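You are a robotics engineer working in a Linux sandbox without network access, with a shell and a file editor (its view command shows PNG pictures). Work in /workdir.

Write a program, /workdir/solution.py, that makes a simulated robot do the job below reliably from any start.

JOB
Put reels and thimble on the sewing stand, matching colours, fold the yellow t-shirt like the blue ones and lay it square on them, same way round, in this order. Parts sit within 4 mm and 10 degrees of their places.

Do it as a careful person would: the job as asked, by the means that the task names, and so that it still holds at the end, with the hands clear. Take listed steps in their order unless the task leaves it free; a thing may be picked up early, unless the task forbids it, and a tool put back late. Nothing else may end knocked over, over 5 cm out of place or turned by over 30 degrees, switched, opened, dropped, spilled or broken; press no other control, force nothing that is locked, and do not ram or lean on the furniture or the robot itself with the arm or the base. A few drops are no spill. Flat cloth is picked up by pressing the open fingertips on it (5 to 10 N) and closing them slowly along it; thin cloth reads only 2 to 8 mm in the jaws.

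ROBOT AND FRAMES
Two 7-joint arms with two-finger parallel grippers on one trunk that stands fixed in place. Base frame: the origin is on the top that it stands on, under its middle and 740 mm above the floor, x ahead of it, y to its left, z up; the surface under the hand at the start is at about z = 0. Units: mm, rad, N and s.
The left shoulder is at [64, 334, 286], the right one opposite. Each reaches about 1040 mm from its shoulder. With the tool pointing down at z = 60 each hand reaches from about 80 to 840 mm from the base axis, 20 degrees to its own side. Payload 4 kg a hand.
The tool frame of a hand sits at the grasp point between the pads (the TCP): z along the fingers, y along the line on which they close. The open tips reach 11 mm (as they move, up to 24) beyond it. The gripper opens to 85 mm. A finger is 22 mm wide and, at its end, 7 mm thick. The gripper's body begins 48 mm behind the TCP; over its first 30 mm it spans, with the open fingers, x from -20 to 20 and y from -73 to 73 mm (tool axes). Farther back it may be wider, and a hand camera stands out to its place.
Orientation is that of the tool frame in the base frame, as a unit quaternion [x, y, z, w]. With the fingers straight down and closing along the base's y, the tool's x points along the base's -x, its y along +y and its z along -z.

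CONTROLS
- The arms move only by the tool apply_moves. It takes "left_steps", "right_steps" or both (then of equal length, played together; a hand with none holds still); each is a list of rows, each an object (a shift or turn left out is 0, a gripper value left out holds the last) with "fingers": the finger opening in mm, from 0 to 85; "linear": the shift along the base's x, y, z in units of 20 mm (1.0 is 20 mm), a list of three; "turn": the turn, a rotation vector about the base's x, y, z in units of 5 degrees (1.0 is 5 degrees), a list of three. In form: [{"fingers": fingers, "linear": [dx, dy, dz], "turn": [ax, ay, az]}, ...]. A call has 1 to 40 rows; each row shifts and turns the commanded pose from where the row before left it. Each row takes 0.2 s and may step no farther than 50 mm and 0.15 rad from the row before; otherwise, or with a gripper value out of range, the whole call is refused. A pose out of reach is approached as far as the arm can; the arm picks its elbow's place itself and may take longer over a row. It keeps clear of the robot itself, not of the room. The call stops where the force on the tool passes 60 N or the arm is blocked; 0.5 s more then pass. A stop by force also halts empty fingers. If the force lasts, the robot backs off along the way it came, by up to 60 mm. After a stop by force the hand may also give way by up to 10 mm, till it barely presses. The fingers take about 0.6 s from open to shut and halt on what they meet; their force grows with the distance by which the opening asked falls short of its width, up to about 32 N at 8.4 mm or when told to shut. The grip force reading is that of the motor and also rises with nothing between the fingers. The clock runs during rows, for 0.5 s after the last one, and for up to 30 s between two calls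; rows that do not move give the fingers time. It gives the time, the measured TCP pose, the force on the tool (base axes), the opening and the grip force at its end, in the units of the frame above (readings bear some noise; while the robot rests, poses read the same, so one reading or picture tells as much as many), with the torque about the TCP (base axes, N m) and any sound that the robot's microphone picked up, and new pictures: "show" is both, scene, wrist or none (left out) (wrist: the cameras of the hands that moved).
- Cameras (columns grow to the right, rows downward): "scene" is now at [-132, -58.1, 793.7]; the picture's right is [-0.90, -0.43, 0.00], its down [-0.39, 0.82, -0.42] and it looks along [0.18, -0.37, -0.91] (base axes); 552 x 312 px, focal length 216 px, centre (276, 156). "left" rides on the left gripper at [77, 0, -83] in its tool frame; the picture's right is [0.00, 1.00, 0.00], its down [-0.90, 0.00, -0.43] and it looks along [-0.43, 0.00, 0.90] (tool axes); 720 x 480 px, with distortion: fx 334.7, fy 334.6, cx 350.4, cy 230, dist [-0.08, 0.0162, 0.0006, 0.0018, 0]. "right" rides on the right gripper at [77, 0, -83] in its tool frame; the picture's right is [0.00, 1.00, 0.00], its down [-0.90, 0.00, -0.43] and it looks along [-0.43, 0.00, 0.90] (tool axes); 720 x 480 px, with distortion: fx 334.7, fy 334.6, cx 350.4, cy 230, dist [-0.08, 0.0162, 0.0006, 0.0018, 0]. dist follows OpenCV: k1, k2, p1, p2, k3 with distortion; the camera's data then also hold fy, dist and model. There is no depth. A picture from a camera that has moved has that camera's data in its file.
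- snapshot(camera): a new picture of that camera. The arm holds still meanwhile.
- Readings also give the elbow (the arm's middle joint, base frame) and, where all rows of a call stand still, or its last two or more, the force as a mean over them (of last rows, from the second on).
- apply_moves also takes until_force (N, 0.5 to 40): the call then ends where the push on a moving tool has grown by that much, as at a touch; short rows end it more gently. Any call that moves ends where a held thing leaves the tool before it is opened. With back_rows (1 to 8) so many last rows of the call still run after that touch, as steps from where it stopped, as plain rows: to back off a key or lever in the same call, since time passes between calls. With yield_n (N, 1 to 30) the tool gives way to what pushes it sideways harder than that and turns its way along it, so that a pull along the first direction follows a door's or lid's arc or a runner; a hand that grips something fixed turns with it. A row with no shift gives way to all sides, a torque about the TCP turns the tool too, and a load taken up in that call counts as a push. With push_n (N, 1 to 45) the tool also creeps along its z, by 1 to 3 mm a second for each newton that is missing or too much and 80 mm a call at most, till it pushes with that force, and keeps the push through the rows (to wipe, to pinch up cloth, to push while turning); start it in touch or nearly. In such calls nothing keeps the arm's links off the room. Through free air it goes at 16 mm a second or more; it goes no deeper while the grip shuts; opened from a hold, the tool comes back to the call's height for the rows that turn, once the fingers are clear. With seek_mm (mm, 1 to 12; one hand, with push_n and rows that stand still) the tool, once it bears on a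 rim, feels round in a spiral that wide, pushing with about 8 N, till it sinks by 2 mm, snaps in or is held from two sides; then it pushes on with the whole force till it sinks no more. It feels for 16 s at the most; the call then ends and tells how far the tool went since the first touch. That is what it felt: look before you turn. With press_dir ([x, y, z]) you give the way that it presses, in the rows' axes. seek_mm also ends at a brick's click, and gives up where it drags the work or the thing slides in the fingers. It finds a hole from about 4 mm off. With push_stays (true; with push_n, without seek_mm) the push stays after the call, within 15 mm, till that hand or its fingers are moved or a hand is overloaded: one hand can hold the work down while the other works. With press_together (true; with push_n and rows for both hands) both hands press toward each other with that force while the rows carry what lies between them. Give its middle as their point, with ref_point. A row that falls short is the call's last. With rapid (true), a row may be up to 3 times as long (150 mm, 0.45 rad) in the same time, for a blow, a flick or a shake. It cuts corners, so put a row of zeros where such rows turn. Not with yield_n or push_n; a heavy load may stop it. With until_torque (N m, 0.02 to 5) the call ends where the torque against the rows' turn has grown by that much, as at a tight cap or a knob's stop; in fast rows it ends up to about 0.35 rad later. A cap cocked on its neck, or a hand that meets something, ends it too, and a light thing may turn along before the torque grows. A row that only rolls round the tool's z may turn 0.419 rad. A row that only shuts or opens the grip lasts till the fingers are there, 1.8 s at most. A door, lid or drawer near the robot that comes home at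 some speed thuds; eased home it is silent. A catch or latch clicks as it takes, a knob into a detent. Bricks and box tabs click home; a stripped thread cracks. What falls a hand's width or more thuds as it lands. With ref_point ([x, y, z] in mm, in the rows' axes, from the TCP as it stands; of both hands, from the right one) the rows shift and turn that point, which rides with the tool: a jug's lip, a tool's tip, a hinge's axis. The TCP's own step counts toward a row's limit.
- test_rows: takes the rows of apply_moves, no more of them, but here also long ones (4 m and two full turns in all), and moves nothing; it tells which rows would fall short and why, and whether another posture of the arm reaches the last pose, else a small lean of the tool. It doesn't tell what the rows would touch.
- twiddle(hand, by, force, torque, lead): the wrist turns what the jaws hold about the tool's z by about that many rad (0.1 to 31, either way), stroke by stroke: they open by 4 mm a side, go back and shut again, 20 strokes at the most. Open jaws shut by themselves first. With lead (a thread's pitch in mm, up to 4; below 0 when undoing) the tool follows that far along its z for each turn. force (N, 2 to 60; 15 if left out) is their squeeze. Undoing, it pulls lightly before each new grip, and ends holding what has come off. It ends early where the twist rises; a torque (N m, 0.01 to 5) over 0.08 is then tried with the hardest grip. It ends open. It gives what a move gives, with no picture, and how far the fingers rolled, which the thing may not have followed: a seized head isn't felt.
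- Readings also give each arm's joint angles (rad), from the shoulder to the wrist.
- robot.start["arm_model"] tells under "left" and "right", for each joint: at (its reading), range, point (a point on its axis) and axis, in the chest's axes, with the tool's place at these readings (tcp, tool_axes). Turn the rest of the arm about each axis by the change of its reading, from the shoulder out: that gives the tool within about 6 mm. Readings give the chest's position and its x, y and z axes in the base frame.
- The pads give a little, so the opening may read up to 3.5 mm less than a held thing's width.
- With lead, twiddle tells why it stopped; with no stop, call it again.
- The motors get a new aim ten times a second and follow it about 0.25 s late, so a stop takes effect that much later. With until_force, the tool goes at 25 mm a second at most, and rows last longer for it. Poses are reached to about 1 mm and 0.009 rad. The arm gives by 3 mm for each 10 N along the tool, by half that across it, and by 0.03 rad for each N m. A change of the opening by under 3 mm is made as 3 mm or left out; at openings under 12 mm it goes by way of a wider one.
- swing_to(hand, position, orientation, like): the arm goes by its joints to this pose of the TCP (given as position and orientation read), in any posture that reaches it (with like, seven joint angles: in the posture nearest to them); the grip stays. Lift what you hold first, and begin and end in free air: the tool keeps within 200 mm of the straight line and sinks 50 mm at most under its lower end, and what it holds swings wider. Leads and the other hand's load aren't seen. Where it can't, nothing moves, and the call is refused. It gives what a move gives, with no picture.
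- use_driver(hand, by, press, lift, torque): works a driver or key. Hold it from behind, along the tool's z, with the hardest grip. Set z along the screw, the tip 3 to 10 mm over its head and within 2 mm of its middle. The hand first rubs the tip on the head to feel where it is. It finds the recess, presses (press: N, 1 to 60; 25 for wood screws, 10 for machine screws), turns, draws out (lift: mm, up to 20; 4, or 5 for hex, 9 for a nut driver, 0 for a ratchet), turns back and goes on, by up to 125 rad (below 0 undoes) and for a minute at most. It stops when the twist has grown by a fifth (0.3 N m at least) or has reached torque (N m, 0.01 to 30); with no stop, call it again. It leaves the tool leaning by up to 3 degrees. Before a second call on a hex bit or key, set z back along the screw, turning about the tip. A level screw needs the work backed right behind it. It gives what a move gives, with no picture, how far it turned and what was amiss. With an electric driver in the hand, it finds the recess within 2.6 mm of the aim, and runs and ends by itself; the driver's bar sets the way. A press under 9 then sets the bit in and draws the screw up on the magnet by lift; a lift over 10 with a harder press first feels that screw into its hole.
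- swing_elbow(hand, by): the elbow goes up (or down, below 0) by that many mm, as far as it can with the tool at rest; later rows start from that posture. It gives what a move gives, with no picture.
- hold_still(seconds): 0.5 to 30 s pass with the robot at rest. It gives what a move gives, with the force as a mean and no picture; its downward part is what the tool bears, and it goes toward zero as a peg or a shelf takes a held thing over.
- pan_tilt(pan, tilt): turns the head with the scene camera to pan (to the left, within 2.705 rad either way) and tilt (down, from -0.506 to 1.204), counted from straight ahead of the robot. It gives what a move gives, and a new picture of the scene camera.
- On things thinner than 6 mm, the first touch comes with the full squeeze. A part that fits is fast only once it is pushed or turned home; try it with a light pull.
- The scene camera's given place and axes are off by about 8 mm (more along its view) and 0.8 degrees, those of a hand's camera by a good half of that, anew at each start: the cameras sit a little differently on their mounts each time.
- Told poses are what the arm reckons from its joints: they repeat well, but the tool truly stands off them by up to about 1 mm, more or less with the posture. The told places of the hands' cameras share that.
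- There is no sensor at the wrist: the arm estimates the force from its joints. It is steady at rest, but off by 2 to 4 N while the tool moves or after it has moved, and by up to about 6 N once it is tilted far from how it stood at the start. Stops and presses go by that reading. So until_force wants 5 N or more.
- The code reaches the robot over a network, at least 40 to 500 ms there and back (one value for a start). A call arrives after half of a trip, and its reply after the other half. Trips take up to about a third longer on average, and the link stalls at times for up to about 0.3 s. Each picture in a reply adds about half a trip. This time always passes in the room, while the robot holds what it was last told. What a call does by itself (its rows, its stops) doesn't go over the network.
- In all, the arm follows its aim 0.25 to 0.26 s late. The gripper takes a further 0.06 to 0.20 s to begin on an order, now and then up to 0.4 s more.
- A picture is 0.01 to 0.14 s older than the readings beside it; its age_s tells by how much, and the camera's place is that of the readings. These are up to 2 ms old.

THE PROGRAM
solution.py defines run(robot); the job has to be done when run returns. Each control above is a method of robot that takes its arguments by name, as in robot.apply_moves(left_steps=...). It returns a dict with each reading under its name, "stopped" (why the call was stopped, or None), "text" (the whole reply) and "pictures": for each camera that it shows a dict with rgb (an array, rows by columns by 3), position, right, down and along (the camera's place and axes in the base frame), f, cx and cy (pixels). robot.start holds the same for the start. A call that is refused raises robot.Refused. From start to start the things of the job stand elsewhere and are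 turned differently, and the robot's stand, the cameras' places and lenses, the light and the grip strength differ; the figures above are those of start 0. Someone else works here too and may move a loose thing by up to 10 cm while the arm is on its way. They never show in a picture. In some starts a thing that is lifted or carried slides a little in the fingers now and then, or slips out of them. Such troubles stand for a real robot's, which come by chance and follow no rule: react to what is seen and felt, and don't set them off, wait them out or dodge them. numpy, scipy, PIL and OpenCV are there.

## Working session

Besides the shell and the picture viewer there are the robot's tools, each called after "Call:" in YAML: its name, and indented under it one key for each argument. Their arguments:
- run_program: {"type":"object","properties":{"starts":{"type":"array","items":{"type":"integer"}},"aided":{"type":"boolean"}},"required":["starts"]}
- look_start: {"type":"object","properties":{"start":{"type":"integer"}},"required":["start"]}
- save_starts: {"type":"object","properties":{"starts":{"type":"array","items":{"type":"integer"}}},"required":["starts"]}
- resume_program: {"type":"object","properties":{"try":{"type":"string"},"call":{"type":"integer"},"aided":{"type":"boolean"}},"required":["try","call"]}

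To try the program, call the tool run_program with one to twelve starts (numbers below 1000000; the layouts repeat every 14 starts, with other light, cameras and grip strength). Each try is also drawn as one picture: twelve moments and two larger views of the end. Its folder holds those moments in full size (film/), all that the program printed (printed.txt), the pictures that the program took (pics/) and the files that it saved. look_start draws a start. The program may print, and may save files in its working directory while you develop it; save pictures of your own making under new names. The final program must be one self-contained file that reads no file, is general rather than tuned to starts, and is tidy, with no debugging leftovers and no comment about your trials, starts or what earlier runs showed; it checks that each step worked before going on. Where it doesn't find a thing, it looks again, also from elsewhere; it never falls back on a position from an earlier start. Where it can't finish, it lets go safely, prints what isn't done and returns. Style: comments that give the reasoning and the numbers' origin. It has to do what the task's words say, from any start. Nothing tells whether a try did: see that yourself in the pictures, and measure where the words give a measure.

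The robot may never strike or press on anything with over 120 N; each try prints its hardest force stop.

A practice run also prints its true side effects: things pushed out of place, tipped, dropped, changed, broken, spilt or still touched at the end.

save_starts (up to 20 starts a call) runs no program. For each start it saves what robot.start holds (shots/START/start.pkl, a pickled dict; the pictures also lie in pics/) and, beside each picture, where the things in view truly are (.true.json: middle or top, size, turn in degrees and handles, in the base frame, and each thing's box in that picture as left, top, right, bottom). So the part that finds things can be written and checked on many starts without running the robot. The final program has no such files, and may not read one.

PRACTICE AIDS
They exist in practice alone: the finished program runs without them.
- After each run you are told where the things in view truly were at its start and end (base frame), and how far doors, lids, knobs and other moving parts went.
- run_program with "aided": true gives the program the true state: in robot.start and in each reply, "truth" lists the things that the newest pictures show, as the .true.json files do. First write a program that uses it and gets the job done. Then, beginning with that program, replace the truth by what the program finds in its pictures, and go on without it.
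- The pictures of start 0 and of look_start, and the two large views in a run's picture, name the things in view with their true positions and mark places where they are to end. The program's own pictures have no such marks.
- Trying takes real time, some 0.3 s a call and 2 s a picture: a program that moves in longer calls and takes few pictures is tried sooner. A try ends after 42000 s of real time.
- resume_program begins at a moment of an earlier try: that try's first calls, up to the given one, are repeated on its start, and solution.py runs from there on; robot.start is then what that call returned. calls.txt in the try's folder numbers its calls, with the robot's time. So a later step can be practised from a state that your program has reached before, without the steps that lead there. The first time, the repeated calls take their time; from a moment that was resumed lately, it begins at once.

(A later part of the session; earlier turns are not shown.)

```bash
cd /workdir; cat src/i_shirt.py | head -210
```

```text
# ---------------------------------------------------------------- folding

# Where the folds are pinched.  A pinch gathers up some cloth, so they lie a little off the blue shirts' sizes.
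WAIST = 218.0       # from the hem
SIDE_FOLD = 85.0    # from the middle of the neck


class Folding:
    """Spreads the yellow shirt, folds its hem under, and folds its sides under while laying it on the pile.

    Every stage is a pinch with both hands, a lift and a lay; what comes next is decided anew from pictures.
    """

    def __init__(self, scene):
        self.scene, self.body, self.pair = scene, scene.body, Pair(scene)
        self.brink = scene.table.edges[1, 0] + Table.RIM - 5   # where cloth begins to bend over the front edge
        self.spots, self.pile, self.home, self.lane = scene.cloth, None, None, None
        self.stale = 0      # grows with each stage and mishap since the shirt was last taken up as a heap
        self.leeway = 0

    # ---- looking

    def roughly(self, name):
        """Where the pile or the shirt is thought to be.  The note is used up: if it was wrong, the top is searched."""
        if name not in self.spots:
            self.scene.note_cloth(self.scene.survey())
        self.body.room.things.pop("shirt", None)
        if name not in self.spots:
            raise Trouble(f"the {name} is not to be seen")
        return at(self.spots.pop(name))

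    def view_pile(self, spot, kind):
        """The top shirt's outline, at the height where its rounded sides are widest.  The yellow
        one stands highest at its lower edge, so the camera goes nearly over that edge."""
        z, slant, sides = (PILE_HEIGHT + 14, 0.18, [self.pile[2] - np.pi / 2]) if kind == YELLOW else (PILE_HEIGHT - 4, 0, YAWS)
        return Patch([self.scene.look_at(at(spot, z), slant, 430, sides, (0.27, 0.27))], spot, kind, z)

    def find_pile(self, kind=BLUE):
        """Measures the pile's pose from the outline of its top shirt."""
        spot = self.roughly("pile")
        for _ in range(2):
            patch = self.view_pile(spot, kind)
            pose, score = patch.matches(lambda poses, slack: patch.fit(FOLDED, poses, slack), 14 if kind == YELLOW else 4)[0]
            log('   PILE', pose * (1, 1, 57.3), round(score, 2))
            if score > 0.3 and norm(at(patch.middle - spot)) < 50:
                return self.note_pile(pose)
            spot = patch.middle
        raise Trouble("the pile's outline is not clear")

    def note_pile(self, pose):
        spots = placed(combinations((-62, 0, 62), (-25, -78, -132, -185), [0]), pose)
        self.pile, self.spots["pile"] = pose, spots.mean(0)
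        self.body.room.things["pile"] = [(x, y, 38, PILE_HEIGHT + 3) for x, y, _ in spots]

    def look(self):
        for _ in range(3):
            spot = self.roughly("shirt")
            patch = Patch(self.scene.overlook(spot), spot, YELLOW, brink=self.brink)
            self.spots["shirt"] = patch.middle
            if norm(patch.middle - spot) < 70:
                break
        hanging = patch.rim[patch.rim[:, 0] > self.brink + 8]
        if len(hanging) > 40:
            outside = self.scene.look_at(vec(self.brink + Plan.BEND, hanging[:, 1].mean(), -40), 0.85, 330, [0])
            patch = Patch(patch.views + [outside], spot, YELLOW, brink=self.brink)
        return patch

    # ---- the pile

    def stroke(self, middle, shift):
        """How to slide the pile from a place along one of its axes: (cost, hand, waypoints).
        Two fingertips on the lower shirt's side keep it square."""
        body, length, along = self.body, norm(shift), unit(shift)
        # The fingers lean so that they stay clear of a shirt on top; their corners are 10 mm ahead then.
        touch = middle - (12 + (FOLD_HALF if abs(along @ toward(self.pile[2])) > 0.7 else FOLD_LENGTH / 2)) * along
        keys = [Key(at(touch + d * along, z), leaning(bearing(along), 0.55), 85, (25, 2, 25), finger_reach(85), z > 20)
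                for d, z in ((-30, 130), (-30, 9), (length, 9), (length - 30, 9), (length - 30, 130))]
        del body.room.things["pile"]
        options = [(sum(body.posture(h, key)[1] for key in keys), h, keys) for h in HANDS]
        self.note_pile(self.pile)
        return cheapest(options)

    def push(self, goal, kind):
        """Slides the pile, whose top shirt has this colour, till its middle is near a goal."""
        body = self.body
        for _ in range(5):
            middle, axes = placed((0, -FOLD_LENGTH / 2, 0), self.pile), turn(UP, self.pile[2]).T[:2]
            shift = max(((goal - middle) @ axis * axis for axis in axes), key=norm)
            cost, hand, keys = self.stroke(middle, shift)
            log('   PUSH', hand, shift, round(cost, 2))
            if norm(shift) < 28 or cost > 2:
                return
            body.make_way(hand, keys)
            body.travel(hand, keys[0])
            del body.room.things["pile"]
            try:
                body.move({hand: keys[1:]}, step=14)
            finally:
                self.note_pile(self.pile + shift)
                self.find_pile(kind)
        raise Trouble("the pile does not slide as it should")

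    def parking(self):
        """Where the pile is best kept for the time of the work."""
        near, far = sorted((at(arm.shoulder) for arm in self.body.arm.values()), key=lambda foot: norm(foot - self.home))
        # Beyond an arm's foot it is out of the other arm's reach: 88 cm, with the fingers leaning by 45 degrees.
        if norm(far - self.home) > 880 or (abs(self.home[1]) > abs(near[1]) and self.home[0] < near[0] + 130):
            return near + (190, 205 * np.sign(near[1]), 0)
        # Otherwise it only goes aside where the spread shirt would lie on something, which costs 15 or more.
        pose, middle = self.pile, self.spots["pile"]
        options = [(cheapest(self.beds(245, True))[0] - 8, middle)]
        for shift in placed(ring(170, count=4), (0, 0, pose[2])) if options[0][0] > 0 else ():
            if min(self.scene.table.inside(middle + shift), self.body.room.gap(middle + shift, "pile")) > 130:
                strain = self.stroke(middle, shift)[0] + self.stroke(middle + shift, -shift)[0]
                self.note_pile(pose + shift)
                options.append((cheapest(self.beds(245, True))[0] + 4 * strain ** 2, middle + shift))
        self.note_pile(pose)
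        log('   PARKING', [(round(c, 1), p) for c, p in options])
        return cheapest(options)[1]

    def prepare(self):
        self.find_pile()
        if self.home is None:
            self.home = self.spots["pile"]
        self.push(self.parking(), BLUE)
        self.find_lane()

    # ---- spreading

    def find_lane(self):
        """The middle of a strip of the top, along y, on which either hand can trail the shirt."""
        poses = self.scene.table.spots(20, margin=60)
        strip = placed(combinations((-90, 0, 90), np.linspace(-230, 230, 7), [30]), poses)
        hands = placed([(x, side * y, z) for side in (1, -1) for x, y, z in ((0, 270, 200), (40, 330, 285), (50, 450, 330))], poses)
        gaps = np.hstack([np.minimum(self.body.room.gap(strip), self.scene.table.inside(strip)), self.body.room.gap(hands) - 50])
        reach = self.pair.awkward(laid_out([Line(0, 0, 0, 0, 220), Line(0, 0, 0, 0, 0), Line(0, 0, 500, 0, -180)], poses))
        self.lane = poses[np.argmin(reach + ((np.maximum(50 - gaps, 0) / 50) ** 2).sum(1))]

    def free(self, points):
        """Whether cloth can be pinched there: on the flat of the top, with room for the fingers."""
        gap = self.body.room.gap
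        return (self.scene.table.inside(points) > -8) & (gap(points) > 28) & (gap(points + 90 * UP) > 50)

    def approach(self, spots, opening):
        """Brings a hand over the easiest of some (hand, spot); gives that hand and its grip."""
        body = self.body
        options = [(grip_cost(body, h, key) + 0.02 * norm(turn_between(body.axes(h), key.R)), h, key) for h, spot in spots
                   for key in [Key(spot, leaning(yaw), opening, LEVEL, BITE) for yaw in YAWS[::4]]]
        _, hand, key = cheapest(options)
        body.make_way(hand, [key])
        body.travel(hand, key._replace(p=at(key.p, 160)))
        return hand, key

    def grab(self, patch):
        """Takes the shirt anywhere, feeling for it, and from there by a corner."""
        body, spots = self.body, patch.inner(0)[::7]
        ease = (0.3 * np.minimum(body.room.gap(spots, "pile"), 130) - 0.02 * norm(spots - self.lane)
                + np.minimum(self.scene.table.inside(spots), 0))
        # A thick bunch from the middle of a tight heap would hang too short; then it is taken nearer to its edge.
        for depth, thickest in ((55, 10), (26, 22)):
            spot = spots[np.argmax(ease - np.abs(np.minimum(patch.depth(spots), 55) - depth))]
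            hand, key = self.approach([(h, at(spot, 50 if body.room.gap(spot) > 30 else 115)) for h in HANDS], min(45, depth + 6))
            body.move({hand: key})
            body.shift({hand: -key.p[2] * UP}, step=5, until_force=12)
            body.grip([hand], 0)
            if self.pair.holds(hand) and body.opening(hand) < thickest:
                return self.trail(hand, 330)
            self.pair.let_go([hand])
        raise Trouble("the fingers shut on nothing")

    def in_lane(self, hand, way, others, ahead=50, fingers=85):
        """Waypoints over the lane for the hand that holds the shirt and for the other, from (toward its side, z)."""
        return {h: [Key(at(self.lane + x * X + SIDE[hand] * along * Y, z), DOWN, opening, LOOSE, BITE) for along, z in rows]
                for h, rows, x, opening in ((hand, way, 0, None), (OTHER[hand], others, ahead, fingers))}

    def trail(self, hand, length):
        """Lets the shirt hang from one hand and draws it along the lane; the other hand takes its far end."""
        body, other = self.body, OTHER[hand]
        self.spots["shirt"] = self.lane
        if body.position(hand)[2] < 200 and norm(at(body.position(hand) - self.lane) * (3, 1, 0)) > 330:
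            body.move({hand: Key(at(body.position(hand), 260), None, None, LOOSE)})  # or it would sweep over other things
        body.move(self.in_lane(hand, [(40, max(length - 170, 240))], [(-200, 240)], 25, None))
        # It does no harm if the other arm's elbow stops the hand a little short of the highest point.
        body.play(body.rows(self.in_lane(hand, [(-200, length + 30)], [(-450, 330)])))
        reply = body.move(self.in_lane(hand, [(40, length - 110), (270, 170)], [(-300, 280), (-120, 220)]), show="wrist")
        points = Patch([self.scene.eyes.view(other, reply["pictures"][other])], self.lane, YELLOW).inner(0)
        away = norm(points - at(body.position(hand))) * ((points - body.position(hand))[:, 1] * SIDE[hand] < 0)
        end = at(points[away > away.max() - 8].mean(0))
        inward = unit(at(body.position(hand) - end))
        self.pair.pinch({other: Key(end + 5 * inward, leaning(bearing(inward) - SIDE[hand] * np.pi / 2), 30, LEVEL, BITE)})
        return other

    def aloft(self, half):
        return Line(*self.lane[:2], 355, 0, half)

    def stretch(self):
        """Pulls the hands apart till the cloth between them is taut; gives its length."""
        self.body.shift({h: SIDE[h] * max(280 - self.pair.line().half, 1) * Y for h in HANDS}, step=4, until_force=6)
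        log('   LENGTH', round(2 * self.pair.line().half))
        return 2 * self.pair.line().half

    def spread(self, hand):
        """From one corner, takes the farthest other one too and lays the shirt down between them.  That is mostly
        its diagonal, which shows collar and sleeves, or the line from cuff to cuff."""
        self.pair.yaws = dict.fromkeys(HANDS, 0.0)
        self.trail(hand, 500)
        self.body.move(self.pair.keys([self.aloft(self.pair.line().half - 5)]))
        self.stretch()
```

```bash
cd /workdir; cat src/i_shirt.py | tail -n +211; cat src/y_run.py src/z_dev.py; cat exp/c8.py
```

```text
        self.draw_in(cuffs=False)

    def spread_from(self, spots):
        hand, key = self.approach(spots, 30)
        self.pair.pinch({hand: key})
        self.spread(hand)

    def beds(self, half, cuffs):
        """Ways to lay the stretched shirt down toward the robot, as (cost, lines)."""
        # Where the top is narrow, a hem may hang over its edge; collar and sleeves must not, so the rest is heaped.
        for height in (25, 68) if cuffs else (25, 68, 105):
            way = ((-400, 385) if cuffs else (-370, 345), (-275, 237), (0, height), (0, min(height, 68)))
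            path = [Line(0, y, z, -np.pi / 2, half - 12) for y, z in way]
            shape = ([(-350, 160, 0, 0.9), (-200, 160, 0, 0.9), (-135, 160, -10, 0), (10, 235, 25, 0)] if cuffs
                     else [(height - 310, 140, 15, 0), (-60, 240, 10, 0), (10, 250, 10, 0)])
            yield from ((cost + height / 20, laid_out(path, site)) for cost, site in self.pair.sites(path, shape))

    def draw_in(self, cuffs):
        pair, options = self.pair, list(self.beds(self.pair.line().half, cuffs))
        best = (np.inf, None)
        for cost, lines in sorted(options, key=lambda option: option[0]):
            best = cheapest([best, (cost + self.body.effort(pair.keys(lines[:3]), best[0] - cost), lines)])
        lines = best[1]
        log('   SITE', vec(*[o[0] for o in options]), round(best[0], 1), lines[-2])
        self.spots["shirt"] = at(0.38 * lines[0] + 0.62 * lines[-1])
        pair.lay(pair.sweep(pair.line(), lines[0]), lines)

    def flatten(self, patch, pose, face):
        """Hung from its sleeves and drawn in, the shirt lies flat; front up, if its right sleeve is in the right hand."""
        def sleeves(x, y):
            return {h: p for h in HANDS if (p := patch.on_sleeve(pose, (face * SIDE[h] * x, y), self.free)) is not None}

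        # Held at the cuffs, the shoulders would flop over as far as the chest; so it is held halfway along the sleeves.
        pair, fold, grips, cuffs = self.pair, None, sleeves(212, -28), sleeves(290, -70)
        if not grips:
            raise Trouble("neither sleeve lies free")
        log('   CUFFS', face, {h: np.int_(seen_from(p, pose))[:2].tolist() for h, p in grips.items()})
        take = line_through(*grips.values()) if len(grips) == 2 else None
        if take and take.half > 145 and abs(take.angle) < 2.2:
            cost, *fold = pair.plan([(vec(*take), np.array([self.aloft(take.half - 5)]))], patch.middle, 6 + 2 * self.stale, twist=0)
            log('   CHOSEN', round(cost, 1), round(take.angle, 2))
        if not fold:
            # The arms would have to cross.  Hung from the tip of one sleeve, though, the shirt offers its other side.
            reach = {h: norm(p - at(pose)) for h, p in cuffs.items()}
            return self.spread_from([(h, p) for h, p in cuffs.items() if reach[h] > max(reach.values()) - 20])
        pair.yaws = fold[0]
        pair.take(take, 30)
        self.body.move(pair.keys(pair.route(take, patch.middle, fold[2][0])))
        return self.draw_in(cuffs=True) if self.stretch() > 320 else self.spread("left")

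    # ---- folding

    def fold(self, middle, yaws, take, lines, **how):
        self.pair.yaws = yaws
        self.pair.take(Line(*take), **how)
        self.spots["shirt"] = at(0.33 * lines[0] + 0.67 * lines[-1])
        self.pair.lay(self.pair.route(take, middle, lines[0]), lines)

    def halve(self, pose, corners):
        """Lifts the flat shirt across its middle and lays it down with the hem half under the collar half."""
        order = 1 if np.sin(pose[2]) < 0 else -1
        take = laid_out([line_through(*(corners + WAIST * Y)[::order])], pose)[0]
        # Hem and neck touch down together, and are drawn on by 3 cm so that they lie straight.
        way = ((WAIST + 44, WAIST + 14), (WAIST - 25, WAIST - 40), (0, 22))
        path = [Line(0, y, z, order * np.pi / 2, take[4] - 2) for y, z in way]
        middle, best = placed((0, WAIST, 0), pose), (np.inf,)
        shape = [(-12, 160, 20, 0), (60, 215, 10, 0), (180, 175, 0, 0), (WAIST, 100, 0, 0)]
        for cost, site in sorted(self.pair.sites(path, shape), key=lambda option: option[0]):
            lines = laid_out(path, site)
            if abs(site[1]) < 160:
                # Wrists keep 30 cm from their shoulders; between the arms' feet they meet unless they lean ahead.
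                lines[:, 5] = np.clip(1.1 - lines[:, 0] / 300, 0, 0.85)
            effort, *fold = self.pair.plan([(take, lines)], middle, best[0] - cost)
            if fold:
                neck = vec(*placed((0, FOLD_LENGTH, 0), site)[:2], site[2])
                after = self.plan_sides(neck, lambda x: -FOLD_LENGTH, best[0] - cost - effort)[0]
                best = cheapest([best, (cost + effort + after, fold)])
                log('   OPTION', site * (1, 1, 57.3), vec(cost, effort, after))
        log('   CHOSEN', round(best[0], 1), vec(*best[1][0].values()), best[1][2][-1][[0, 1, 3]])
        self.fold(middle, *best[1], opening=30)

    def plan_sides(self, pose, bottom_at, bound=np.inf):
        """A plan to lift the halved shirt along the line of one side fold and lay it on the pile, both sides under."""
        # The hanging side lands on the pile and is laid out as far as its other edge; from there the hands
        # come back over it.  (x, z) of that way, where x points to the pinched side:
        way = [(152, 360), (92, 272), (-26, 258), (-97, 187), (-43, 135), (14, 78), (52, 52), (68, 22)]
        folds = []
        for side, order in combinations((1, -1), (1, -1)):
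            bottom = bottom_at(side * SIDE_FOLD)
            target = vec(*placed((0, -(bottom + FOLD_LENGTH) / 2 + 3, 0), self.pile)[:2], self.pile[2])

            def line(x, z):
                return line_through(*[vec(side * x, y, z) for y in (min(-34, 383 + 2 * bottom), bottom + 16)][::int(order)])

            lines = laid_out([line(x, PILE_HEIGHT + z) for x, z in way], target)
            lines[:-1, 4] -= 2
            folds.append((laid_out([line(SIDE_FOLD, 0)], pose)[0], lines))
        return self.pair.plan(folds, placed((0, -110, 0), pose), bound)

    def finish(self, patch, pose):
        cost, *fold = self.plan_sides(pose, lambda x: patch.span(pose, [x])[1][0])
        log('   CHOSEN', round(cost, 1), vec(*fold[0].values()), fold[1][[0, 1, 3]], fold[2][-1][[0, 1, 3]])
        # The hand at the shoulder has to catch the hem under it too; two layers read up to 3.6 mm, four more.
        shoulder = min(HANDS, key=lambda h: norm(ends(fold[1], h) - at(pose)))
        self.fold(placed((0, -110, 0), pose), *fold, opening=46, press=3.5, least={shoulder: 3.8})

    def pat(self):
        """Presses the springy side folds flat with the open fingertips."""
        body, spots = self.body, placed(combinations((-66, 66), (-150, -60), [PILE_HEIGHT + 63]), self.pile)
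        options = [[Key(spot, leaning(self.pile[2] + yaw), 60, LEVEL, finger_reach(60)) for spot in spots] for yaw in (0, np.pi)]
        _, hand, keys = cheapest((sum(grip_cost(body, h, key) for key in keys), h, keys) for h in HANDS for keys in options)
        body.make_way(hand, keys)
        body.travel(hand, keys[0]._replace(p=keys[0].p + 50 * UP))
        for key in keys:
            body.move({hand: key})
            body.shift({hand: -66 * UP}, step=5, until_force=12)
            body.shift({hand: (key.p - body.position(hand, key.reach))[2] * UP}, step=22)

    # ---- the whole

    def neat(self, leeway):
        """Whether the shirt lies on the pile as asked."""
        patch = self.body.persist(lambda: self.view_pile(placed((0, -FOLD_LENGTH / 2, 0), self.pile), YELLOW))
        self.spots["shirt"], flaws = patch.middle, patch.flaws(self.pile)
        log('   NEAT', {k: round(float(v), 2) for k, v in flaws.items()})
        return max(flaws.values()) < 1 + leeway

    def advance(self):
        """Takes the shirt one stage on from how it lies; tells whether it is done."""
        if self.lane is None:
            self.prepare()
        patch = self.look()
        self.stale += 1
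        promising = patch.area > 55000 and self.stale < 13  # halved, the shirt covers 75000 square mm; less is a heap
        if promising and (pose := patch.halved()) is not None:
            self.find_pile()
            self.finish(patch, pose)
            # With each fold, a little more of the margin for measuring is given up, down to the job's own limits.
            self.stale, self.leeway = 13, min(self.leeway + 0.05, 0.25)
            if not self.neat(self.leeway + 0.2):    # patting mends that much
                return False
            self.body.persist(self.pat)
            return self.neat(self.leeway)
        pose, face = patch.collar() if promising else (None, 0)
        if promising and face >= 0 and (waist := patch.waist()):
            self.halve(*waist)
        elif not promising or self.stale > 9:
            self.stale = 0
            self.spread(self.grab(patch))
        elif face:
            self.flatten(patch, pose, face)
        else:
            self.spread_from(patch.corners(self.free))
        return False

    def put_down(self):
        """Lowers the shirt, if it hangs, onto the lane and lets go.  Only one hand keeps it, so it cannot be torn,
        and that hand first lifts it by its whole length, so that no part of it stays over an edge."""
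        body = self.body
        keeps = sorted((h for h in HANDS if self.pair.holds(h) and body.position(h)[2] > 80), key=lambda h: h in body.jammed)[:1]
        with suppress(Trouble):
            body.grip([h for h in HANDS if h not in keeps], 30)
            for hand in keeps:
                self.spots["shirt"] = self.lane
                body.jammed.discard(hand)   # mostly it is free once the other arm has gone
                body.persist(lambda: body.move(self.in_lane(hand, [(0, 520), (150, 70)], [(-330, 300)] * 2)))
        with suppress(Trouble):
            self.pair.let_go(HANDS)

    def run(self):
        """Tells whether the shirt ends folded on the pile."""
        for _ in range(60):     # from a heap to a finished fold it takes about seven stages
            try:
                self.body.unjam()
                if self.advance():
                    return True
            except Trouble as trouble:
                log('   TROUBLE', trouble)
                self.stale += 2
                self.put_down()
        return False

    def restore(self, covered):
        """Slides the pile back to where it was found; tells whether it is there, within the 5 cm that the job allows."""
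        if self.home is None:
            return True
        self.body.persist(lambda: self.push(self.home, YELLOW if covered else BLUE))
        return norm(placed((0, -FOLD_LENGTH / 2, 0), self.pile) - self.home) < 50


# ---------------------------------------------------------------- the job

def run(robot):
    scene = Scene(robot)
    parts, folded, restored = [*THREADS, "thimble"], False, True
    try:
        sewing = Sewing(scene, scene.body.persist(scene.explore))
        parts = sewing.run()
        if sewing.stand:
            scene.body.room.things["stand"] = [(*sewing.stand.middle[:2], 72, 80)]  # cloth keeps a wider berth than fingers
        folding = Folding(scene)
        folded, restored = folding.run(), False
        restored = folding.restore(folded)
        parts = sewing.run(doubt=True)  # the shirt may have brushed the stand
    except Trouble as trouble:
        print("Stopped:", trouble)
    if parts:
        print("Not on the stand:", ", ".join(name if name == "thimble" else name + " reel" for name in parts))
    if not folded:
        print("The yellow t-shirt does not lie folded on the pile.")
    if not restored:
        print("The pile is not back where it was.")


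# ================= development only
import os, time, json, builtins, pickle, traceback
np.set_printoptions(precision=1, suppress=True, linewidth=160)
_LOG = []
def log(*a):
    if not os.path.exists('.link'): return builtins.print(*a)
    if not _LOG: _LOG.append(open('log.txt', 'w'))
    builtins.print(*a, file=_LOG[0], flush=True)
T0 = time.time(); LIMIT = [1e9]
class TimeUp(BaseException): pass
class Spy:
    def __init__(s, robot):
        s._r = robot; s.start = robot.start; s.Refused = robot.Refused; s.n = 0; s.k = 0; s.truth = {}; s.t = robot.start.get('time_s', 0); s.tag = ''; s.st = {}; s.extra = {}
        if 'left_position' not in s.start: s.start = dict(s.start, **{k: v for k, v in robot.hold_still(seconds=0.5).items() if k != 'pictures'})
        if 'arm_model' not in s.start: s.start = dict(s.start, arm_model=ARM_MODEL)
        s.note(s.start); globals()['SPY'] = s
    def note(s, r):
        s.st.update({k: v for k, v in r.items() if k.startswith(('left_', 'right_', 'head'))})
        for t in r.get('truth', []):
            if t['name'] == 'folded blue t-shirt' and t['centre'][2] < 20: continue
            s.truth[t['name']] = t
    def shirt(s):
        t = s.truth.get('yellow t-shirt')
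        if t: log('   SHIRT', np.int_(t['own_corners']).tolist(), np.int_(t['neck']).tolist(), t['lies_open'], t['top_z'])
        return t
    def __getattr__(s, name):
        def f(**kw):
            t = time.time(); s.n += 1
            if t - T0 > LIMIT[0]: raise TimeUp()
            try: r = getattr(s._r, name)(**kw)
            except s.Refused as e:
                log(f'#{s.n} {name} REFUSED', e); raise
            s.note(r); who = [f.name for f in traceback.extract_stack()[:-1] if f.name not in ('call', 'play', 'move', 'shift', 'grip', 'snap', 'travel', 'look', '<listcomp>', '<dictcomp>', '<lambda>')][-1]
            hs = [h for h in HANDS if h + '_steps' in kw or kw.get('hand') == h]
            extra = [l[:170] for l in r['text'].split('\n') if not l.startswith(('time_s', 'left_', 'right_', 'chest', 'head', 'taken', 'stopped')) and 'joints allow' not in l]
            if 'time_s' in r:
                n = len(kw.get(hs[0] + '_steps', [])) if hs else ''
                log(f"#{s.n} {who}{'' if name == 'apply_moves' else ':' + name} {n} t{r['time_s']:.0f} +{r['time_s'] - s.t:.1f} r{time.time() - t:.0f}",
                    *[f"{h[0]}:{np.round(r[h + '_position']).astype(int).tolist()} w{r[h + '_grip_width']} F{r[h + '_ft_force']} q{np.round(r[h + '_joint angles'], 1).tolist()}".replace(', ', ',') for h in hs],
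                    (r['stopped'] or '').replace('the force on the tool changed by as much as was asked', 'TOUCH').split('; the commanded')[0][:150], extra or '')
                s.t = r['time_s']
            for cam, pic in r['pictures'].items():
                s.k += 1; nm = f'v{s.k:03d}_{cam}_{s.tag or who}'
                cv2.imwrite(nm + '.png', pic['rgb'][..., ::-1]); log(f'#{s.n} pic', nm)
                json.dump(dict(cam={k: (v.tolist() if hasattr(v, 'tolist') else v) for k, v in pic.items() if k != 'rgb'}, truth=s.truth, call=s.n, st=s.st, **s.extra, **({'fix': {h: EYES.fix[h].tolist() for h in HANDS}} if 'EYES' in globals() else {})), open(nm + '.json', 'w'))
            return r
        return f
ARM_MODEL = {'left': {'at': [0.83671, 0.64839, 0.11659, 0.72867, -0.07138, 1.76732, 2.38377], 'range': [[-3.05433, 3.05433], [-2.19911, 2.19911], [-3.05433, 3.05433], [0.03491, 2.53073], [-3.05433, 3.05433], [-2.04204, 2.04204], [-3.05433, 3.05433]], 'point': [[60.0, 330.0, -128.3], [64.0, 333.6, 0.0], [153.8, 243.5, 167.7], [234.6, 144.5, 335.0], [378.8, -0.6, 375.2], [454.2, -72.2, 395.9], [454.1, -72.3, 228.4]], 'axis': [[0.0, 0.0, -1.0], [0.7425, 0.6699, 0.0], [0.4045, -0.4484, 0.7971], [0.6754, 0.7341, 0.0702], [0.7124, -0.6741, 0.1952], [0.6872, 0.7264, 0.0002], [0.0001, 0.0002, -1.0]], 'slides': [False, False, False, False, False, False, False], 'tcp': [454.1, -72.2, 86.4], 'tool_axes': [[-1.0, -0.0001, -0.0001], [-0.0001, 1.0, 0.0002], [0.0001, 0.0002, -1.0]]}, 'right': {'at': [-1.35577, 0.4105, 0.31556, 1.40848, -0.12531, 1.34355, -1.46398], 'range': [[-3.05433, 3.05433], [-2.19911, 2.19911], [-3.05433, 3.05433], [0.03491, 2.53073], [-3.05433, 3.05433], [-2.04204, 2.04204], [-3.05433, 3.05433]], 'point': [[60.0, -330.0, -128.3], [54.7, -331.1, 0.0], [66.4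, -414.5, 192.9], [90.6, -497.0, 385.1], [75.7, -699.4, 337.1], [65.1, -802.1, 313.2], [64.9, -801.9, 145.7]], 'axis': [[0.0, 0.0, 1.0], [0.977, 0.2133, 0.0], [-0.0851, 0.3899, -0.9169], [0.9895, -0.0752, -0.1238], [0.1019, 0.9688, 0.2261], [0.9946, -0.1041, -0.0022], [0.0021, -0.001, 1.0]], 'slides': [False, False, False, False, False, False, False], 'tcp': [64.6, -801.8, 3.7], 'tool_axes': [[-1.0, -0.0025, 0.0021], [-0.0025, 1.0, 0.001], [-0.0021, 0.001, -1.0]]}}
def PEEK(tag):
    if os.path.exists('.link'):
        old, SPY.tag = SPY.tag, tag; SPY.snapshot(camera='scene'); SPY.tag = old; SPY.shirt()

_run = run
def PEEK(tag): pass
def run(robot):
    LIMIT[0] = SECONDS; last = ['heap']; out = []
    def wrap_(cls, name):
        def deco(g): f = getattr(cls, name); setattr(cls, name, lambda *a, **kw: g(f, *a, **kw))
        return deco
    @wrap_(Eyes, '__init__')
    def _(f, s, *a): globals()['EYES'] = s; f(s, *a)
    @wrap_(Sewing, 'run')
    def _(f, s, **kw): r = f(s, **kw); out.append(r); return r
    for name in ('grab', 'spread', 'flatten', 'halve', 'finish', 'push', 'pat'):
        @wrap_(Folding, name)
        def _(f, *a, name=name, **kw):
            log('   STAGE', name, round(time.time() - T0)); last[0] = name; out.append(name[:2] + str(round((time.time() - T0) / 60)))
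            try: return f(*a, **kw)
            except Trouble as e: last[0] = 'after'; out.append('!' + str(e)[:40]); raise
    @wrap_(Folding, 'look')
    def _(f, s):
        SPY.tag = last[0]; SPY.extra['brink'] = s.brink
        try: return f(s)
        finally: SPY.tag = ''
    @wrap_(Folding, 'neat')
    def _(f, s, leeway):
        SPY.tag = 'end'; SPY.extra['pile'] = s.pile.tolist(); r = f(s, leeway); out.append('NEAT' if r else 'untidy'); SPY.tag = ''; return r
    try: _run(Spy(robot))
    except TimeUp: out.append('TimeUp')
    except Exception: out.append(traceback.format_exc()[-500:])
    finally: print(round(SPY.t), round(time.time() - T0), *out)
SECONDS = 15000
```

```bash
cd /workdir; cat src/c_camera.py src/e_scene.py
```

```text
# ---------------------------------------------------------------- cameras

# What a pixel shows, as bits so that a test can allow several; 0 is a hidden pixel.
GREY, DARK, WOOD, BROWN, RED, GREEN, BLUE, YELLOW = (1 << k for k in range(8))
ANY = 255


def kinds(colour):
    """Sorts colours by limits that lie midway between those of the things of the job."""
    red, green, light = np.moveaxis(colour, -1, 0)
    woody = (red > 0.09) & (red + green > 0.24)
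    yellow = (green - 1.5 * red > 0.24) & (red > -0.05) & (green > 0.3)  # cloth and brass: less red than wood
    return np.uint8(np.select(
        [green < -0.22, red - green > 0.3, yellow, (red < -0.12) & (green > 0.02),
         woody & (light > -0.25), woody, light < -0.6],
        [BLUE, RED, YELLOW, GREEN, WOOD, BROWN, DARK], GREY))


def sample(image, uv):
    """Bilinear samples of a picture at an array of (column, row) pairs."""
    grid = np.float32(uv).reshape(len(uv), -1, 2)
    values = cv2.remap(image, grid, None, cv2.INTER_LINEAR, borderMode=cv2.BORDER_REPLICATE)
    return values.reshape(uv.shape[:-1] + image.shape[2:])


def outline(corners, spacing, closed=True):
    """Evenly spread points along a polygon, and the direction of the edge at each."""
    corners = np.asarray(corners, float)
    points, directions = [], []
    for a, b in zip(corners, np.roll(corners, -1, 0) if closed else corners[1:]):
        count = max(int(round(norm(b - a) / spacing)), 1)
        points += [a + (b - a) * (k + 0.5) / count for k in range(count)]
        directions += [unit(b - a)] * count
    return np.array(points), np.array(directions)


class View:
    """A picture with its camera's pose and lens."""

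    def __init__(self, picture):
        self.rgb = np.float32(picture["rgb"])
        self.eye = vec(*picture["position"])
        self.R = Rot.from_matrix(np.array([picture[k] for k in ("right", "down", "along")]).T).as_matrix()
        self.focal = vec(picture["f"], picture.get("fy", picture["f"]))
        self.centre = vec(picture["cx"], picture["cy"])
        self.dist = vec(*picture.get("dist", [0] * 5))
        # Colours are kept as log(R/G), log(G/B) and log brightness, each taken
        # against the picture's grey parts: that removes colour cast and exposure.
        logs = np.log(cv2.GaussianBlur(self.rgb, (0, 0), 0.8) + 4)
        self.colour = np.dstack([logs[..., 0] - logs[..., 1], logs[..., 1] - logs[..., 2], logs.max(2)])
        some = self.colour[::4, ::4].reshape(-1, 3)
        grey = some[(np.abs(some[:, :2]).max(1) < 0.25) & (some[:, 2] > np.percentile(some[:, 2], 30))]
        self.colour -= np.median(grey, 0) if len(grey) > 200 else np.float32([0, 0, 4.9])
        glare = logs[..., 0] > np.log(250)     # where red is overexposed, there is more of it than it reads
        self.colour[glare, 0] = np.maximum(self.colour[glare, 0], 0)
        self.kinds = np.pad(kinds(self.colour)[3:-3, 3:-3], 3)

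    def corrected(self, fix):
        """The same picture from a camera that is shifted by fix[:3] and turned by fix[3:] in its own axes."""
        view = copy(self)
        view.eye = self.eye + self.R @ fix[:3]
        view.R = self.R @ Rot.from_rotvec(fix[3:]).as_matrix()
        return view

    def _bend(self, xy):
        k1, k2, p1, p2, k3 = self.dist
        x, y = xy[..., 0], xy[..., 1]
        r = np.minimum(x * x + y * y, 4)  # the polynomial only holds inside the picture
        radial = r * (k1 + r * (k2 + r * k3))
        return np.stack([x * radial + 2 * p1 * x * y + p2 * (r + 2 * x * x),
                         y * radial + 2 * p2 * x * y + p1 * (r + 2 * y * y)], -1)

    def project(self, points):
        local = (points - self.eye) @ self.R
        xy = np.clip(local[..., :2] / np.maximum(local[..., 2:], 1e-3), -8, 8)
        return (xy + self._bend(xy)) * self.focal + self.centre

    def rays(self, uv):
        xy = bent = (np.asarray(uv, float) - self.centre) / self.focal
        for _ in range(6):
            xy = bent - self._bend(xy)
        return unit(np.concatenate([xy, np.ones_like(xy[..., :1])], -1) @ self.R.T)

    def ground(self, uv, z=0.0):
        """The points at height z that these pixels show."""
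        rays = self.rays(uv)
        return self.eye + rays * (z - self.eye[2]) / np.minimum(rays[..., 2:], -0.05)

    def shows(self, uv):
        """The kind of each pixel."""
        height, width = self.kinds.shape
        return self.kinds[np.clip(np.int32(uv[..., 1] + 0.5), 0, height - 1),
                          np.clip(np.int32(uv[..., 0] + 0.5), 0, width - 1)]

    def cover(self, corners):
        """Hides what lies behind a convex thing."""
        ahead = corners[(corners - self.eye) @ self.R[:, 2] > 5]
        if len(ahead) > 2:
            cv2.fillConvexPoly(self.kinds, cv2.convexHull(np.int32(self.project(ahead))), 0)

    def hide(self, centres, radii):
        """Hides what lies behind a chain of balls."""
        depth = (centres - self.eye) @ self.R[:, 2]
        ring = np.array([toward(a) for a in np.arange(0, 6.2, 0.5)])
        for k in range(len(centres) - 1):
            if depth[k:k + 2].min() > 40:
                rims = [c + r * ring @ tool_axes(c - self.eye, self.R[:, 0]).T
                        for c, r in zip(centres[k:k + 2], radii[k:k + 2])]
                self.cover(np.vstack(rims))


# A hand camera is off by about 4.5 mm and 0.45 degrees (data sheet).
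MOUNT_ERROR = vec(4.5, 4.5, 6, 0.008, 0.008, 0.008)
# Edges of one wide-open finger in the tool frame, each running so that the lighter
# side is on the same hand.  The finger is 22 mm wide and 7 mm thick, stands
# 42.5 mm off the axis and ends 11 mm beyond the TCP; its corners are rounded by
# about 0.7 mm.  The first three edges frame its light flank beside 2 mm of rubber;
# the others are the rubber's outline.
PAD_EDGES = (((10.3, 49.8, -0.6), (10.3, 49.8, -24.6)), ((10.3, 49, -25.6), (10.3, 45, -25.6)),
             ((10.3, 44.55, -24.6), (10.3, 44.55, 7.4)),
             ((6.3, 42.5, 10.4), (-6.7, 42.5, 10.4)), ((-11, 42.7, 4.4), (-11, 42.7, -24.6)))


def mount_fix(view, light, tcp, R):
    """How a hand camera truly sits, from where the dark pads are in `light`, its mean log picture."""
    share = np.linspace(0, 1, 10)[:, None]
    edges = np.array([vec(*a) + share * (vec(*b) - a) for a, b in PAD_EDGES])
    pads = [tcp + (edges * (1, side, 1)) @ R.T for side in (1, -1)]

    def refine(fix):
        for span, step in ((42, 1.0), (4, 0.25), (1.5, 0.125)):
            shifts = np.mgrid[-span:span + step:step, -span:span + step:step].reshape(2, -1).T[:, None]
            found, total = [], 0
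            for side, pad in zip((1, -1), pads):
                uv = view.corrected(fix).project(pad)
                outward = (side * unit(np.gradient(uv, axis=1))[..., ::-1] * (-1, 1)).reshape(-1, 2)
                spots = uv.reshape(-1, 2) + shifts
                contrast = sample(light, spots + 1.2 * outward) - sample(light, spots - 1.2 * outward)
                scores = (contrast / np.sqrt(np.abs(contrast) + 0.05)).sum(1)
                found.append(spots[scores.argmax()].mean(0))
                total += scores.max()

            def misfit(x):
                shown = [view.corrected(x * MOUNT_ERROR).project(pad).mean((0, 1)) for pad in pads]
                return np.append((np.array(shown) - found) / 0.4, x)

            fix = least_squares(misfit, fix / MOUNT_ERROR).x * MOUNT_ERROR
        return -total, fix

    # A shift along the view changes the pads' size, which sliding the edges about cannot undo.
    return cheapest(refine(vec(0, 0, along, 0, 0, 0)) for along in (-10, 0, 10))[1]


class Eyes:
    """Takes pictures, corrects the hand cameras' poses and masks the robot itself."""

    def __init__(self, body):
        self.body = body
        self.lights = {h: [] for h in HANDS}
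        self.fix = {h: np.zeros(6) for h in HANDS}
        self.leaflet = np.zeros((0, 3))
        for hand in HANDS:
            self.view(hand, body.state["pictures"][hand])

    def look(self, camera):
        return self.view(camera, self.body.call("snapshot", camera=camera)["pictures"][camera])

    def view(self, camera, picture):
        body, view = self.body, View(picture)
        if camera in HANDS:
            tcp, R, half = body.position(camera), body.axes(camera), body.opening(camera) / 2
            if half > 42 and len(self.lights[camera]) < 6:
                # In the mean of several pictures the background blurs and the pads stay sharp.
                self.lights[camera].append(view.colour[..., 2])
                self.fix[camera] = mount_fix(view, np.mean(self.lights[camera], 0), tcp, R)
            view = view.corrected(self.fix[camera])
            for side in (1, -1):
                finger = np.array([(0, half + 4, finger_reach(2 * half) - 6), (0, half + 7, -22),
                                   (0, half + 10, -40), (0, 50, -70), (0, 0, -75)])
                view.hide(tcp + (finger * (1, side, 1)) @ R.T, (13, 15, 20, 30, 36))
            view.kinds[430:] = 0
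        for hand, arm in body.arm.items():
            balls = body.balls(hand)
            chain = [0, 3, 6] if hand == camera else [0, 3, 6, 8, 12, 15, 13, 14, 16, 17]
            view.hide(np.vstack([at(arm.shoulder, 30), arm.shoulder, balls[chain]]),
                      np.append((50, 55), arm.radius[chain] + 12))
        view.hide(np.array([(25, 0, 40), (10, 0, 110), *map(on_mast, (200, 450, 650))]), (62, 62, 28, 28, 28))
        view.cover(self.leaflet)
        return view


class Plan:
    """A view from straight above, put together from pictures, of what lies at one height."""

    BEND = 20.0     # radius with which the shirt hangs over an edge

    def __init__(self, views, middle, half, cell=2.0, z=4.0, brink=np.inf):
        self.cell, self.z = cell, z
        self.corner = middle[:2] - half
        counts = np.int_(2 * np.broadcast_to(half, 2) / cell)
        self.points = self.world(np.mgrid[:counts[0], :counts[1]].T)
        self.colour = np.zeros(self.points.shape, np.float32)
        best = np.zeros(self.points.shape[:2])
        # What hangs down beyond x = brink is drawn as if it lay flat.
        over = np.maximum(self.points[..., :1] - brink, 0)
        angle = np.minimum(over / self.BEND, np.pi / 2)
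        normals = np.sin(angle) * X + np.cos(angle) * UP
        surface = self.points + self.BEND * (normals - UP) - over * X - (over - self.BEND * angle) * UP
        for view in views:
            uv, sight = view.project(surface), view.eye - surface
            sharpness = view.focal[0] * np.maximum((sight * normals).sum(-1), 0) ** 2 / norm(sight) ** 3
            sharpness *= view.shows(uv) > 0
            self.colour[sharpness > best] = sample(view.colour, uv)[sharpness > best]
            best = np.maximum(best, sharpness)
        self.kinds = kinds(self.colour) * (best > 0)

    def world(self, cells):
        xy = self.corner + self.cell * np.asarray(cells, float)
        return np.concatenate([xy, np.full_like(xy[..., :1], self.z)], -1)

    def cells(self, points):
        return (points[..., :2] - self.corner) / self.cell

    def patch(self, mask):
        """The largest connected part of a mask, without holes."""
        labels, count = ndimage.label(ndimage.binary_opening(mask))
        if not count:
            return labels > 0
        return ndimage.binary_fill_holes(labels == np.bincount(labels[labels > 0]).argmax())

    def contour(self, mask):
        found = cv2.findContours(np.uint8(mask), cv2.RETR_EXTERNAL, cv2.CHAIN_APPROX_NONE)[0]
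        return self.world(max(found, key=len)[:, 0])


# ---------------------------------------------------------------- the survey

YAWS = np.arange(16) * np.pi / 8
DOWN = tool_axes(-UP, X)
CAMERA = vec(77, 0, -83)    # a hand camera's place in its tool frame


def leaning(yaw, lean=0.0):
    """Fingers down with the camera toward `yaw`; a lean swings the fingers to the camera's side and lifts it."""
    return turn(UP, yaw) @ turn(Y, -lean) @ DOWN


def viewpoint(spot, R, angle, distance, fingers=None):
    """The hand's place from which its camera sees a spot this far off the fingers' direction."""
    return Key(spot - R @ (CAMERA + distance * vec(-np.sin(angle), 0, np.cos(angle))), R, fingers)


def grip_cost(body, hand, key):
    """How awkward a grip is for the arm, and for the open fingers between other things."""
    q, cost = body.posture(hand, key, rounds=6)
    cost += 2 * sum(norm(p - key.p) < 60 for p in body.missed[hand])
    pads = key.p + np.outer((0.5, -0.5), (key.fingers + 8) * key.R[:, 1])
    return cost + 0.01 * q[6] ** 2 + 0.005 * (np.maximum(22 - body.room.gap(pads), 0) ** 2).sum()


class Scene:
    """The robot with what it knows of the top and the larger things on it."""

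    def __init__(self, robot):
        self.body = Body(robot)
        self.eyes = Eyes(self.body)
        self.table, self.cloth = None, {}

    def explore(self):
        """Finds the top with the head alone, so that the hands know where they may go to look closer."""
        room = self.body.room
        sweep = [self.eyes.view("scene", self.body.call("pan_tilt", pan=pan, tilt=1.15)["pictures"]["scene"])
                 for pan in (-1.1, 1.1, 0)]
        self.table = Table(sweep)
        room.low, room.high = self.table.walls
        views = self.survey()
        # The head sees the far edge up to 3 cm off, and a wall may stand behind it.
        self.table = Table(sweep + views + self.overlook((self.table.edges[1, 0] - 130) * X))
        room.low, room.high = self.table.walls
        leaflet = find_leaflet(sweep + views, self.table)
        if leaflet is not None:
            # Its print shows a stand and reels, so it is masked in every picture.
            self.eyes.leaflet = placed(LEAFLET_BULK, leaflet)
            rows = ((25, 30, 75), (75, 35, 170), (150, 50, 270))  # from the foot: distance, radius, height
            room.things["leaflet"] = [(*placed((along, back, 0), leaflet)[:2], radius, height)
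                                      for back, radius, height in rows for along in range(-180, 181, 45)]
            for view in views:
                view.cover(self.eyes.leaflet)
        self.note_cloth(views)
        return views

    def survey(self, variant=0):
        """Pictures of the whole top from four places along it; each variant looks from other sides."""
        (_, right), (front, left) = self.table.edges
        x = np.clip(front - 110, 330, 400) - (0, 50, 50, -60)[variant % 4]
        stations = np.linspace(left - 190, right + 190, 4)
        views = []
        for ys in (stations[1::2], stations[::2]):
            yaw = (0, 1.1, -1.1, 0)[variant % 4]
            lean = 0.45 - np.arctan2(x + CAMERA[0] - self.table.middle[0], 500) if yaw == 0 else 0.15
            reply = self.body.move({h: Key(vec(x, y, 420), leaning(yaw, lean), 85) for h, y in zip(HANDS, ys)},
                                   show="wrist")
            views += [self.eyes.view(h, reply["pictures"][h]) for h in HANDS]
        return views

    def note_cloth(self, views):
        """Tells the planner where the shirts lie."""
        plan = Plan(views, self.table.middle, np.ptp(self.table.edges, axis=0) / 2, cell=6.0, z=20.0)
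        for name, kind, height in (("pile", BLUE, 45), ("shirt", YELLOW, 65)):
            patch = plan.patch(plan.kinds == kind)
            if patch.any():
                rim = plan.contour(patch)[::4]
                self.cloth[name] = rim.mean(0)
                self.body.room.things[name] = [(*(p + 12 * unit(rim.mean(0) - p))[:2], 15, height) for p in rim]

    def open_spot(self, hand, near):
        """A place on the bare top, in easy reach of a hand and not far from a point."""
        spots = self.table.spots(20)
        free = np.minimum(self.body.room.gap(spots), self.table.inside(spots) + 30)
        stretch = np.abs(norm(spots - at(self.body.arm[hand].shoulder)) - 420)
        return spots[np.argmin(0.3 * stretch + 0.05 * norm(spots - near) - np.minimum(free, 110))]

    def look_from(self, hand, *keys):
        return self.eyes.view(hand, self.body.travel(hand, *keys, show="wrist")["pictures"][hand])

    def look_at(self, spot, slant, distance, sides=YAWS, aims=(0.45, 0.15)):
        """A picture of a spot, `slant` rad off the vertical, from as near to one of some sides as an arm can."""
        body, options = self.body, []
        for hand in sorted(HANDS, key=lambda h: norm(body.arm[h].shoulder - spot)):
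            if not options or cheapest(options)[0] > 0.6:
                # The other arm can swing aside, but its shoulder stays.
                other = body.balls(OTHER[hand], body.posture(OTHER[hand], body.rest(OTHER[hand], 0.9))[0])
                for yaw in sides[0] + YAWS[::2]:
                    for R, angle in zip((leaning(yaw, aims[0] - slant), leaning(yaw + np.pi, aims[1] + slant)), aims):
                        # Where the hand has to lean, it is placed anew so that the spot stays in the picture.
                        q, cost = body.posture(hand, viewpoint(spot, R, angle, distance), other=other, rounds=8)
                        key = viewpoint(spot, body.arm[hand].pose(q)[1], angle, distance, 85)
                        cost += grip_cost(body, hand, key) + 0.5 * np.abs(wrap(yaw - vec(*sides))).min() ** 2
                        options.append((cost + 0.02 * norm(turn_between(body.axes(hand), R)), hand, key))
        _, hand, key = cheapest(options)
        body.make_way(hand, [key])
        view = self.look_from(hand, key)
        if norm(body.axes(hand)[:, 2] - key.R[:, 2]) > 0.2:
            body.missed[hand].append(key.p)
            raise Trouble(f"the {hand} hand had to lean so far that its picture is cut off")
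        return view

    def overlook(self, spot):
        """A picture from each hand; together they show 48 by 100 cm about a spot, clear of the fingers."""
        lean = max(spot[0] + 260 - self.body.room.high[0], 0) / 490    # upright, a hand takes up 26 cm beyond the spot
        keys = {h: viewpoint(at(spot) + SIDE[h] * 140 * Y, leaning(0, lean), 0.33, 490, 85) for h in HANDS}
        reply = self.body.move(keys, show="wrist")
        return [self.eyes.view(h, reply["pictures"][h]) for h in HANDS]
```

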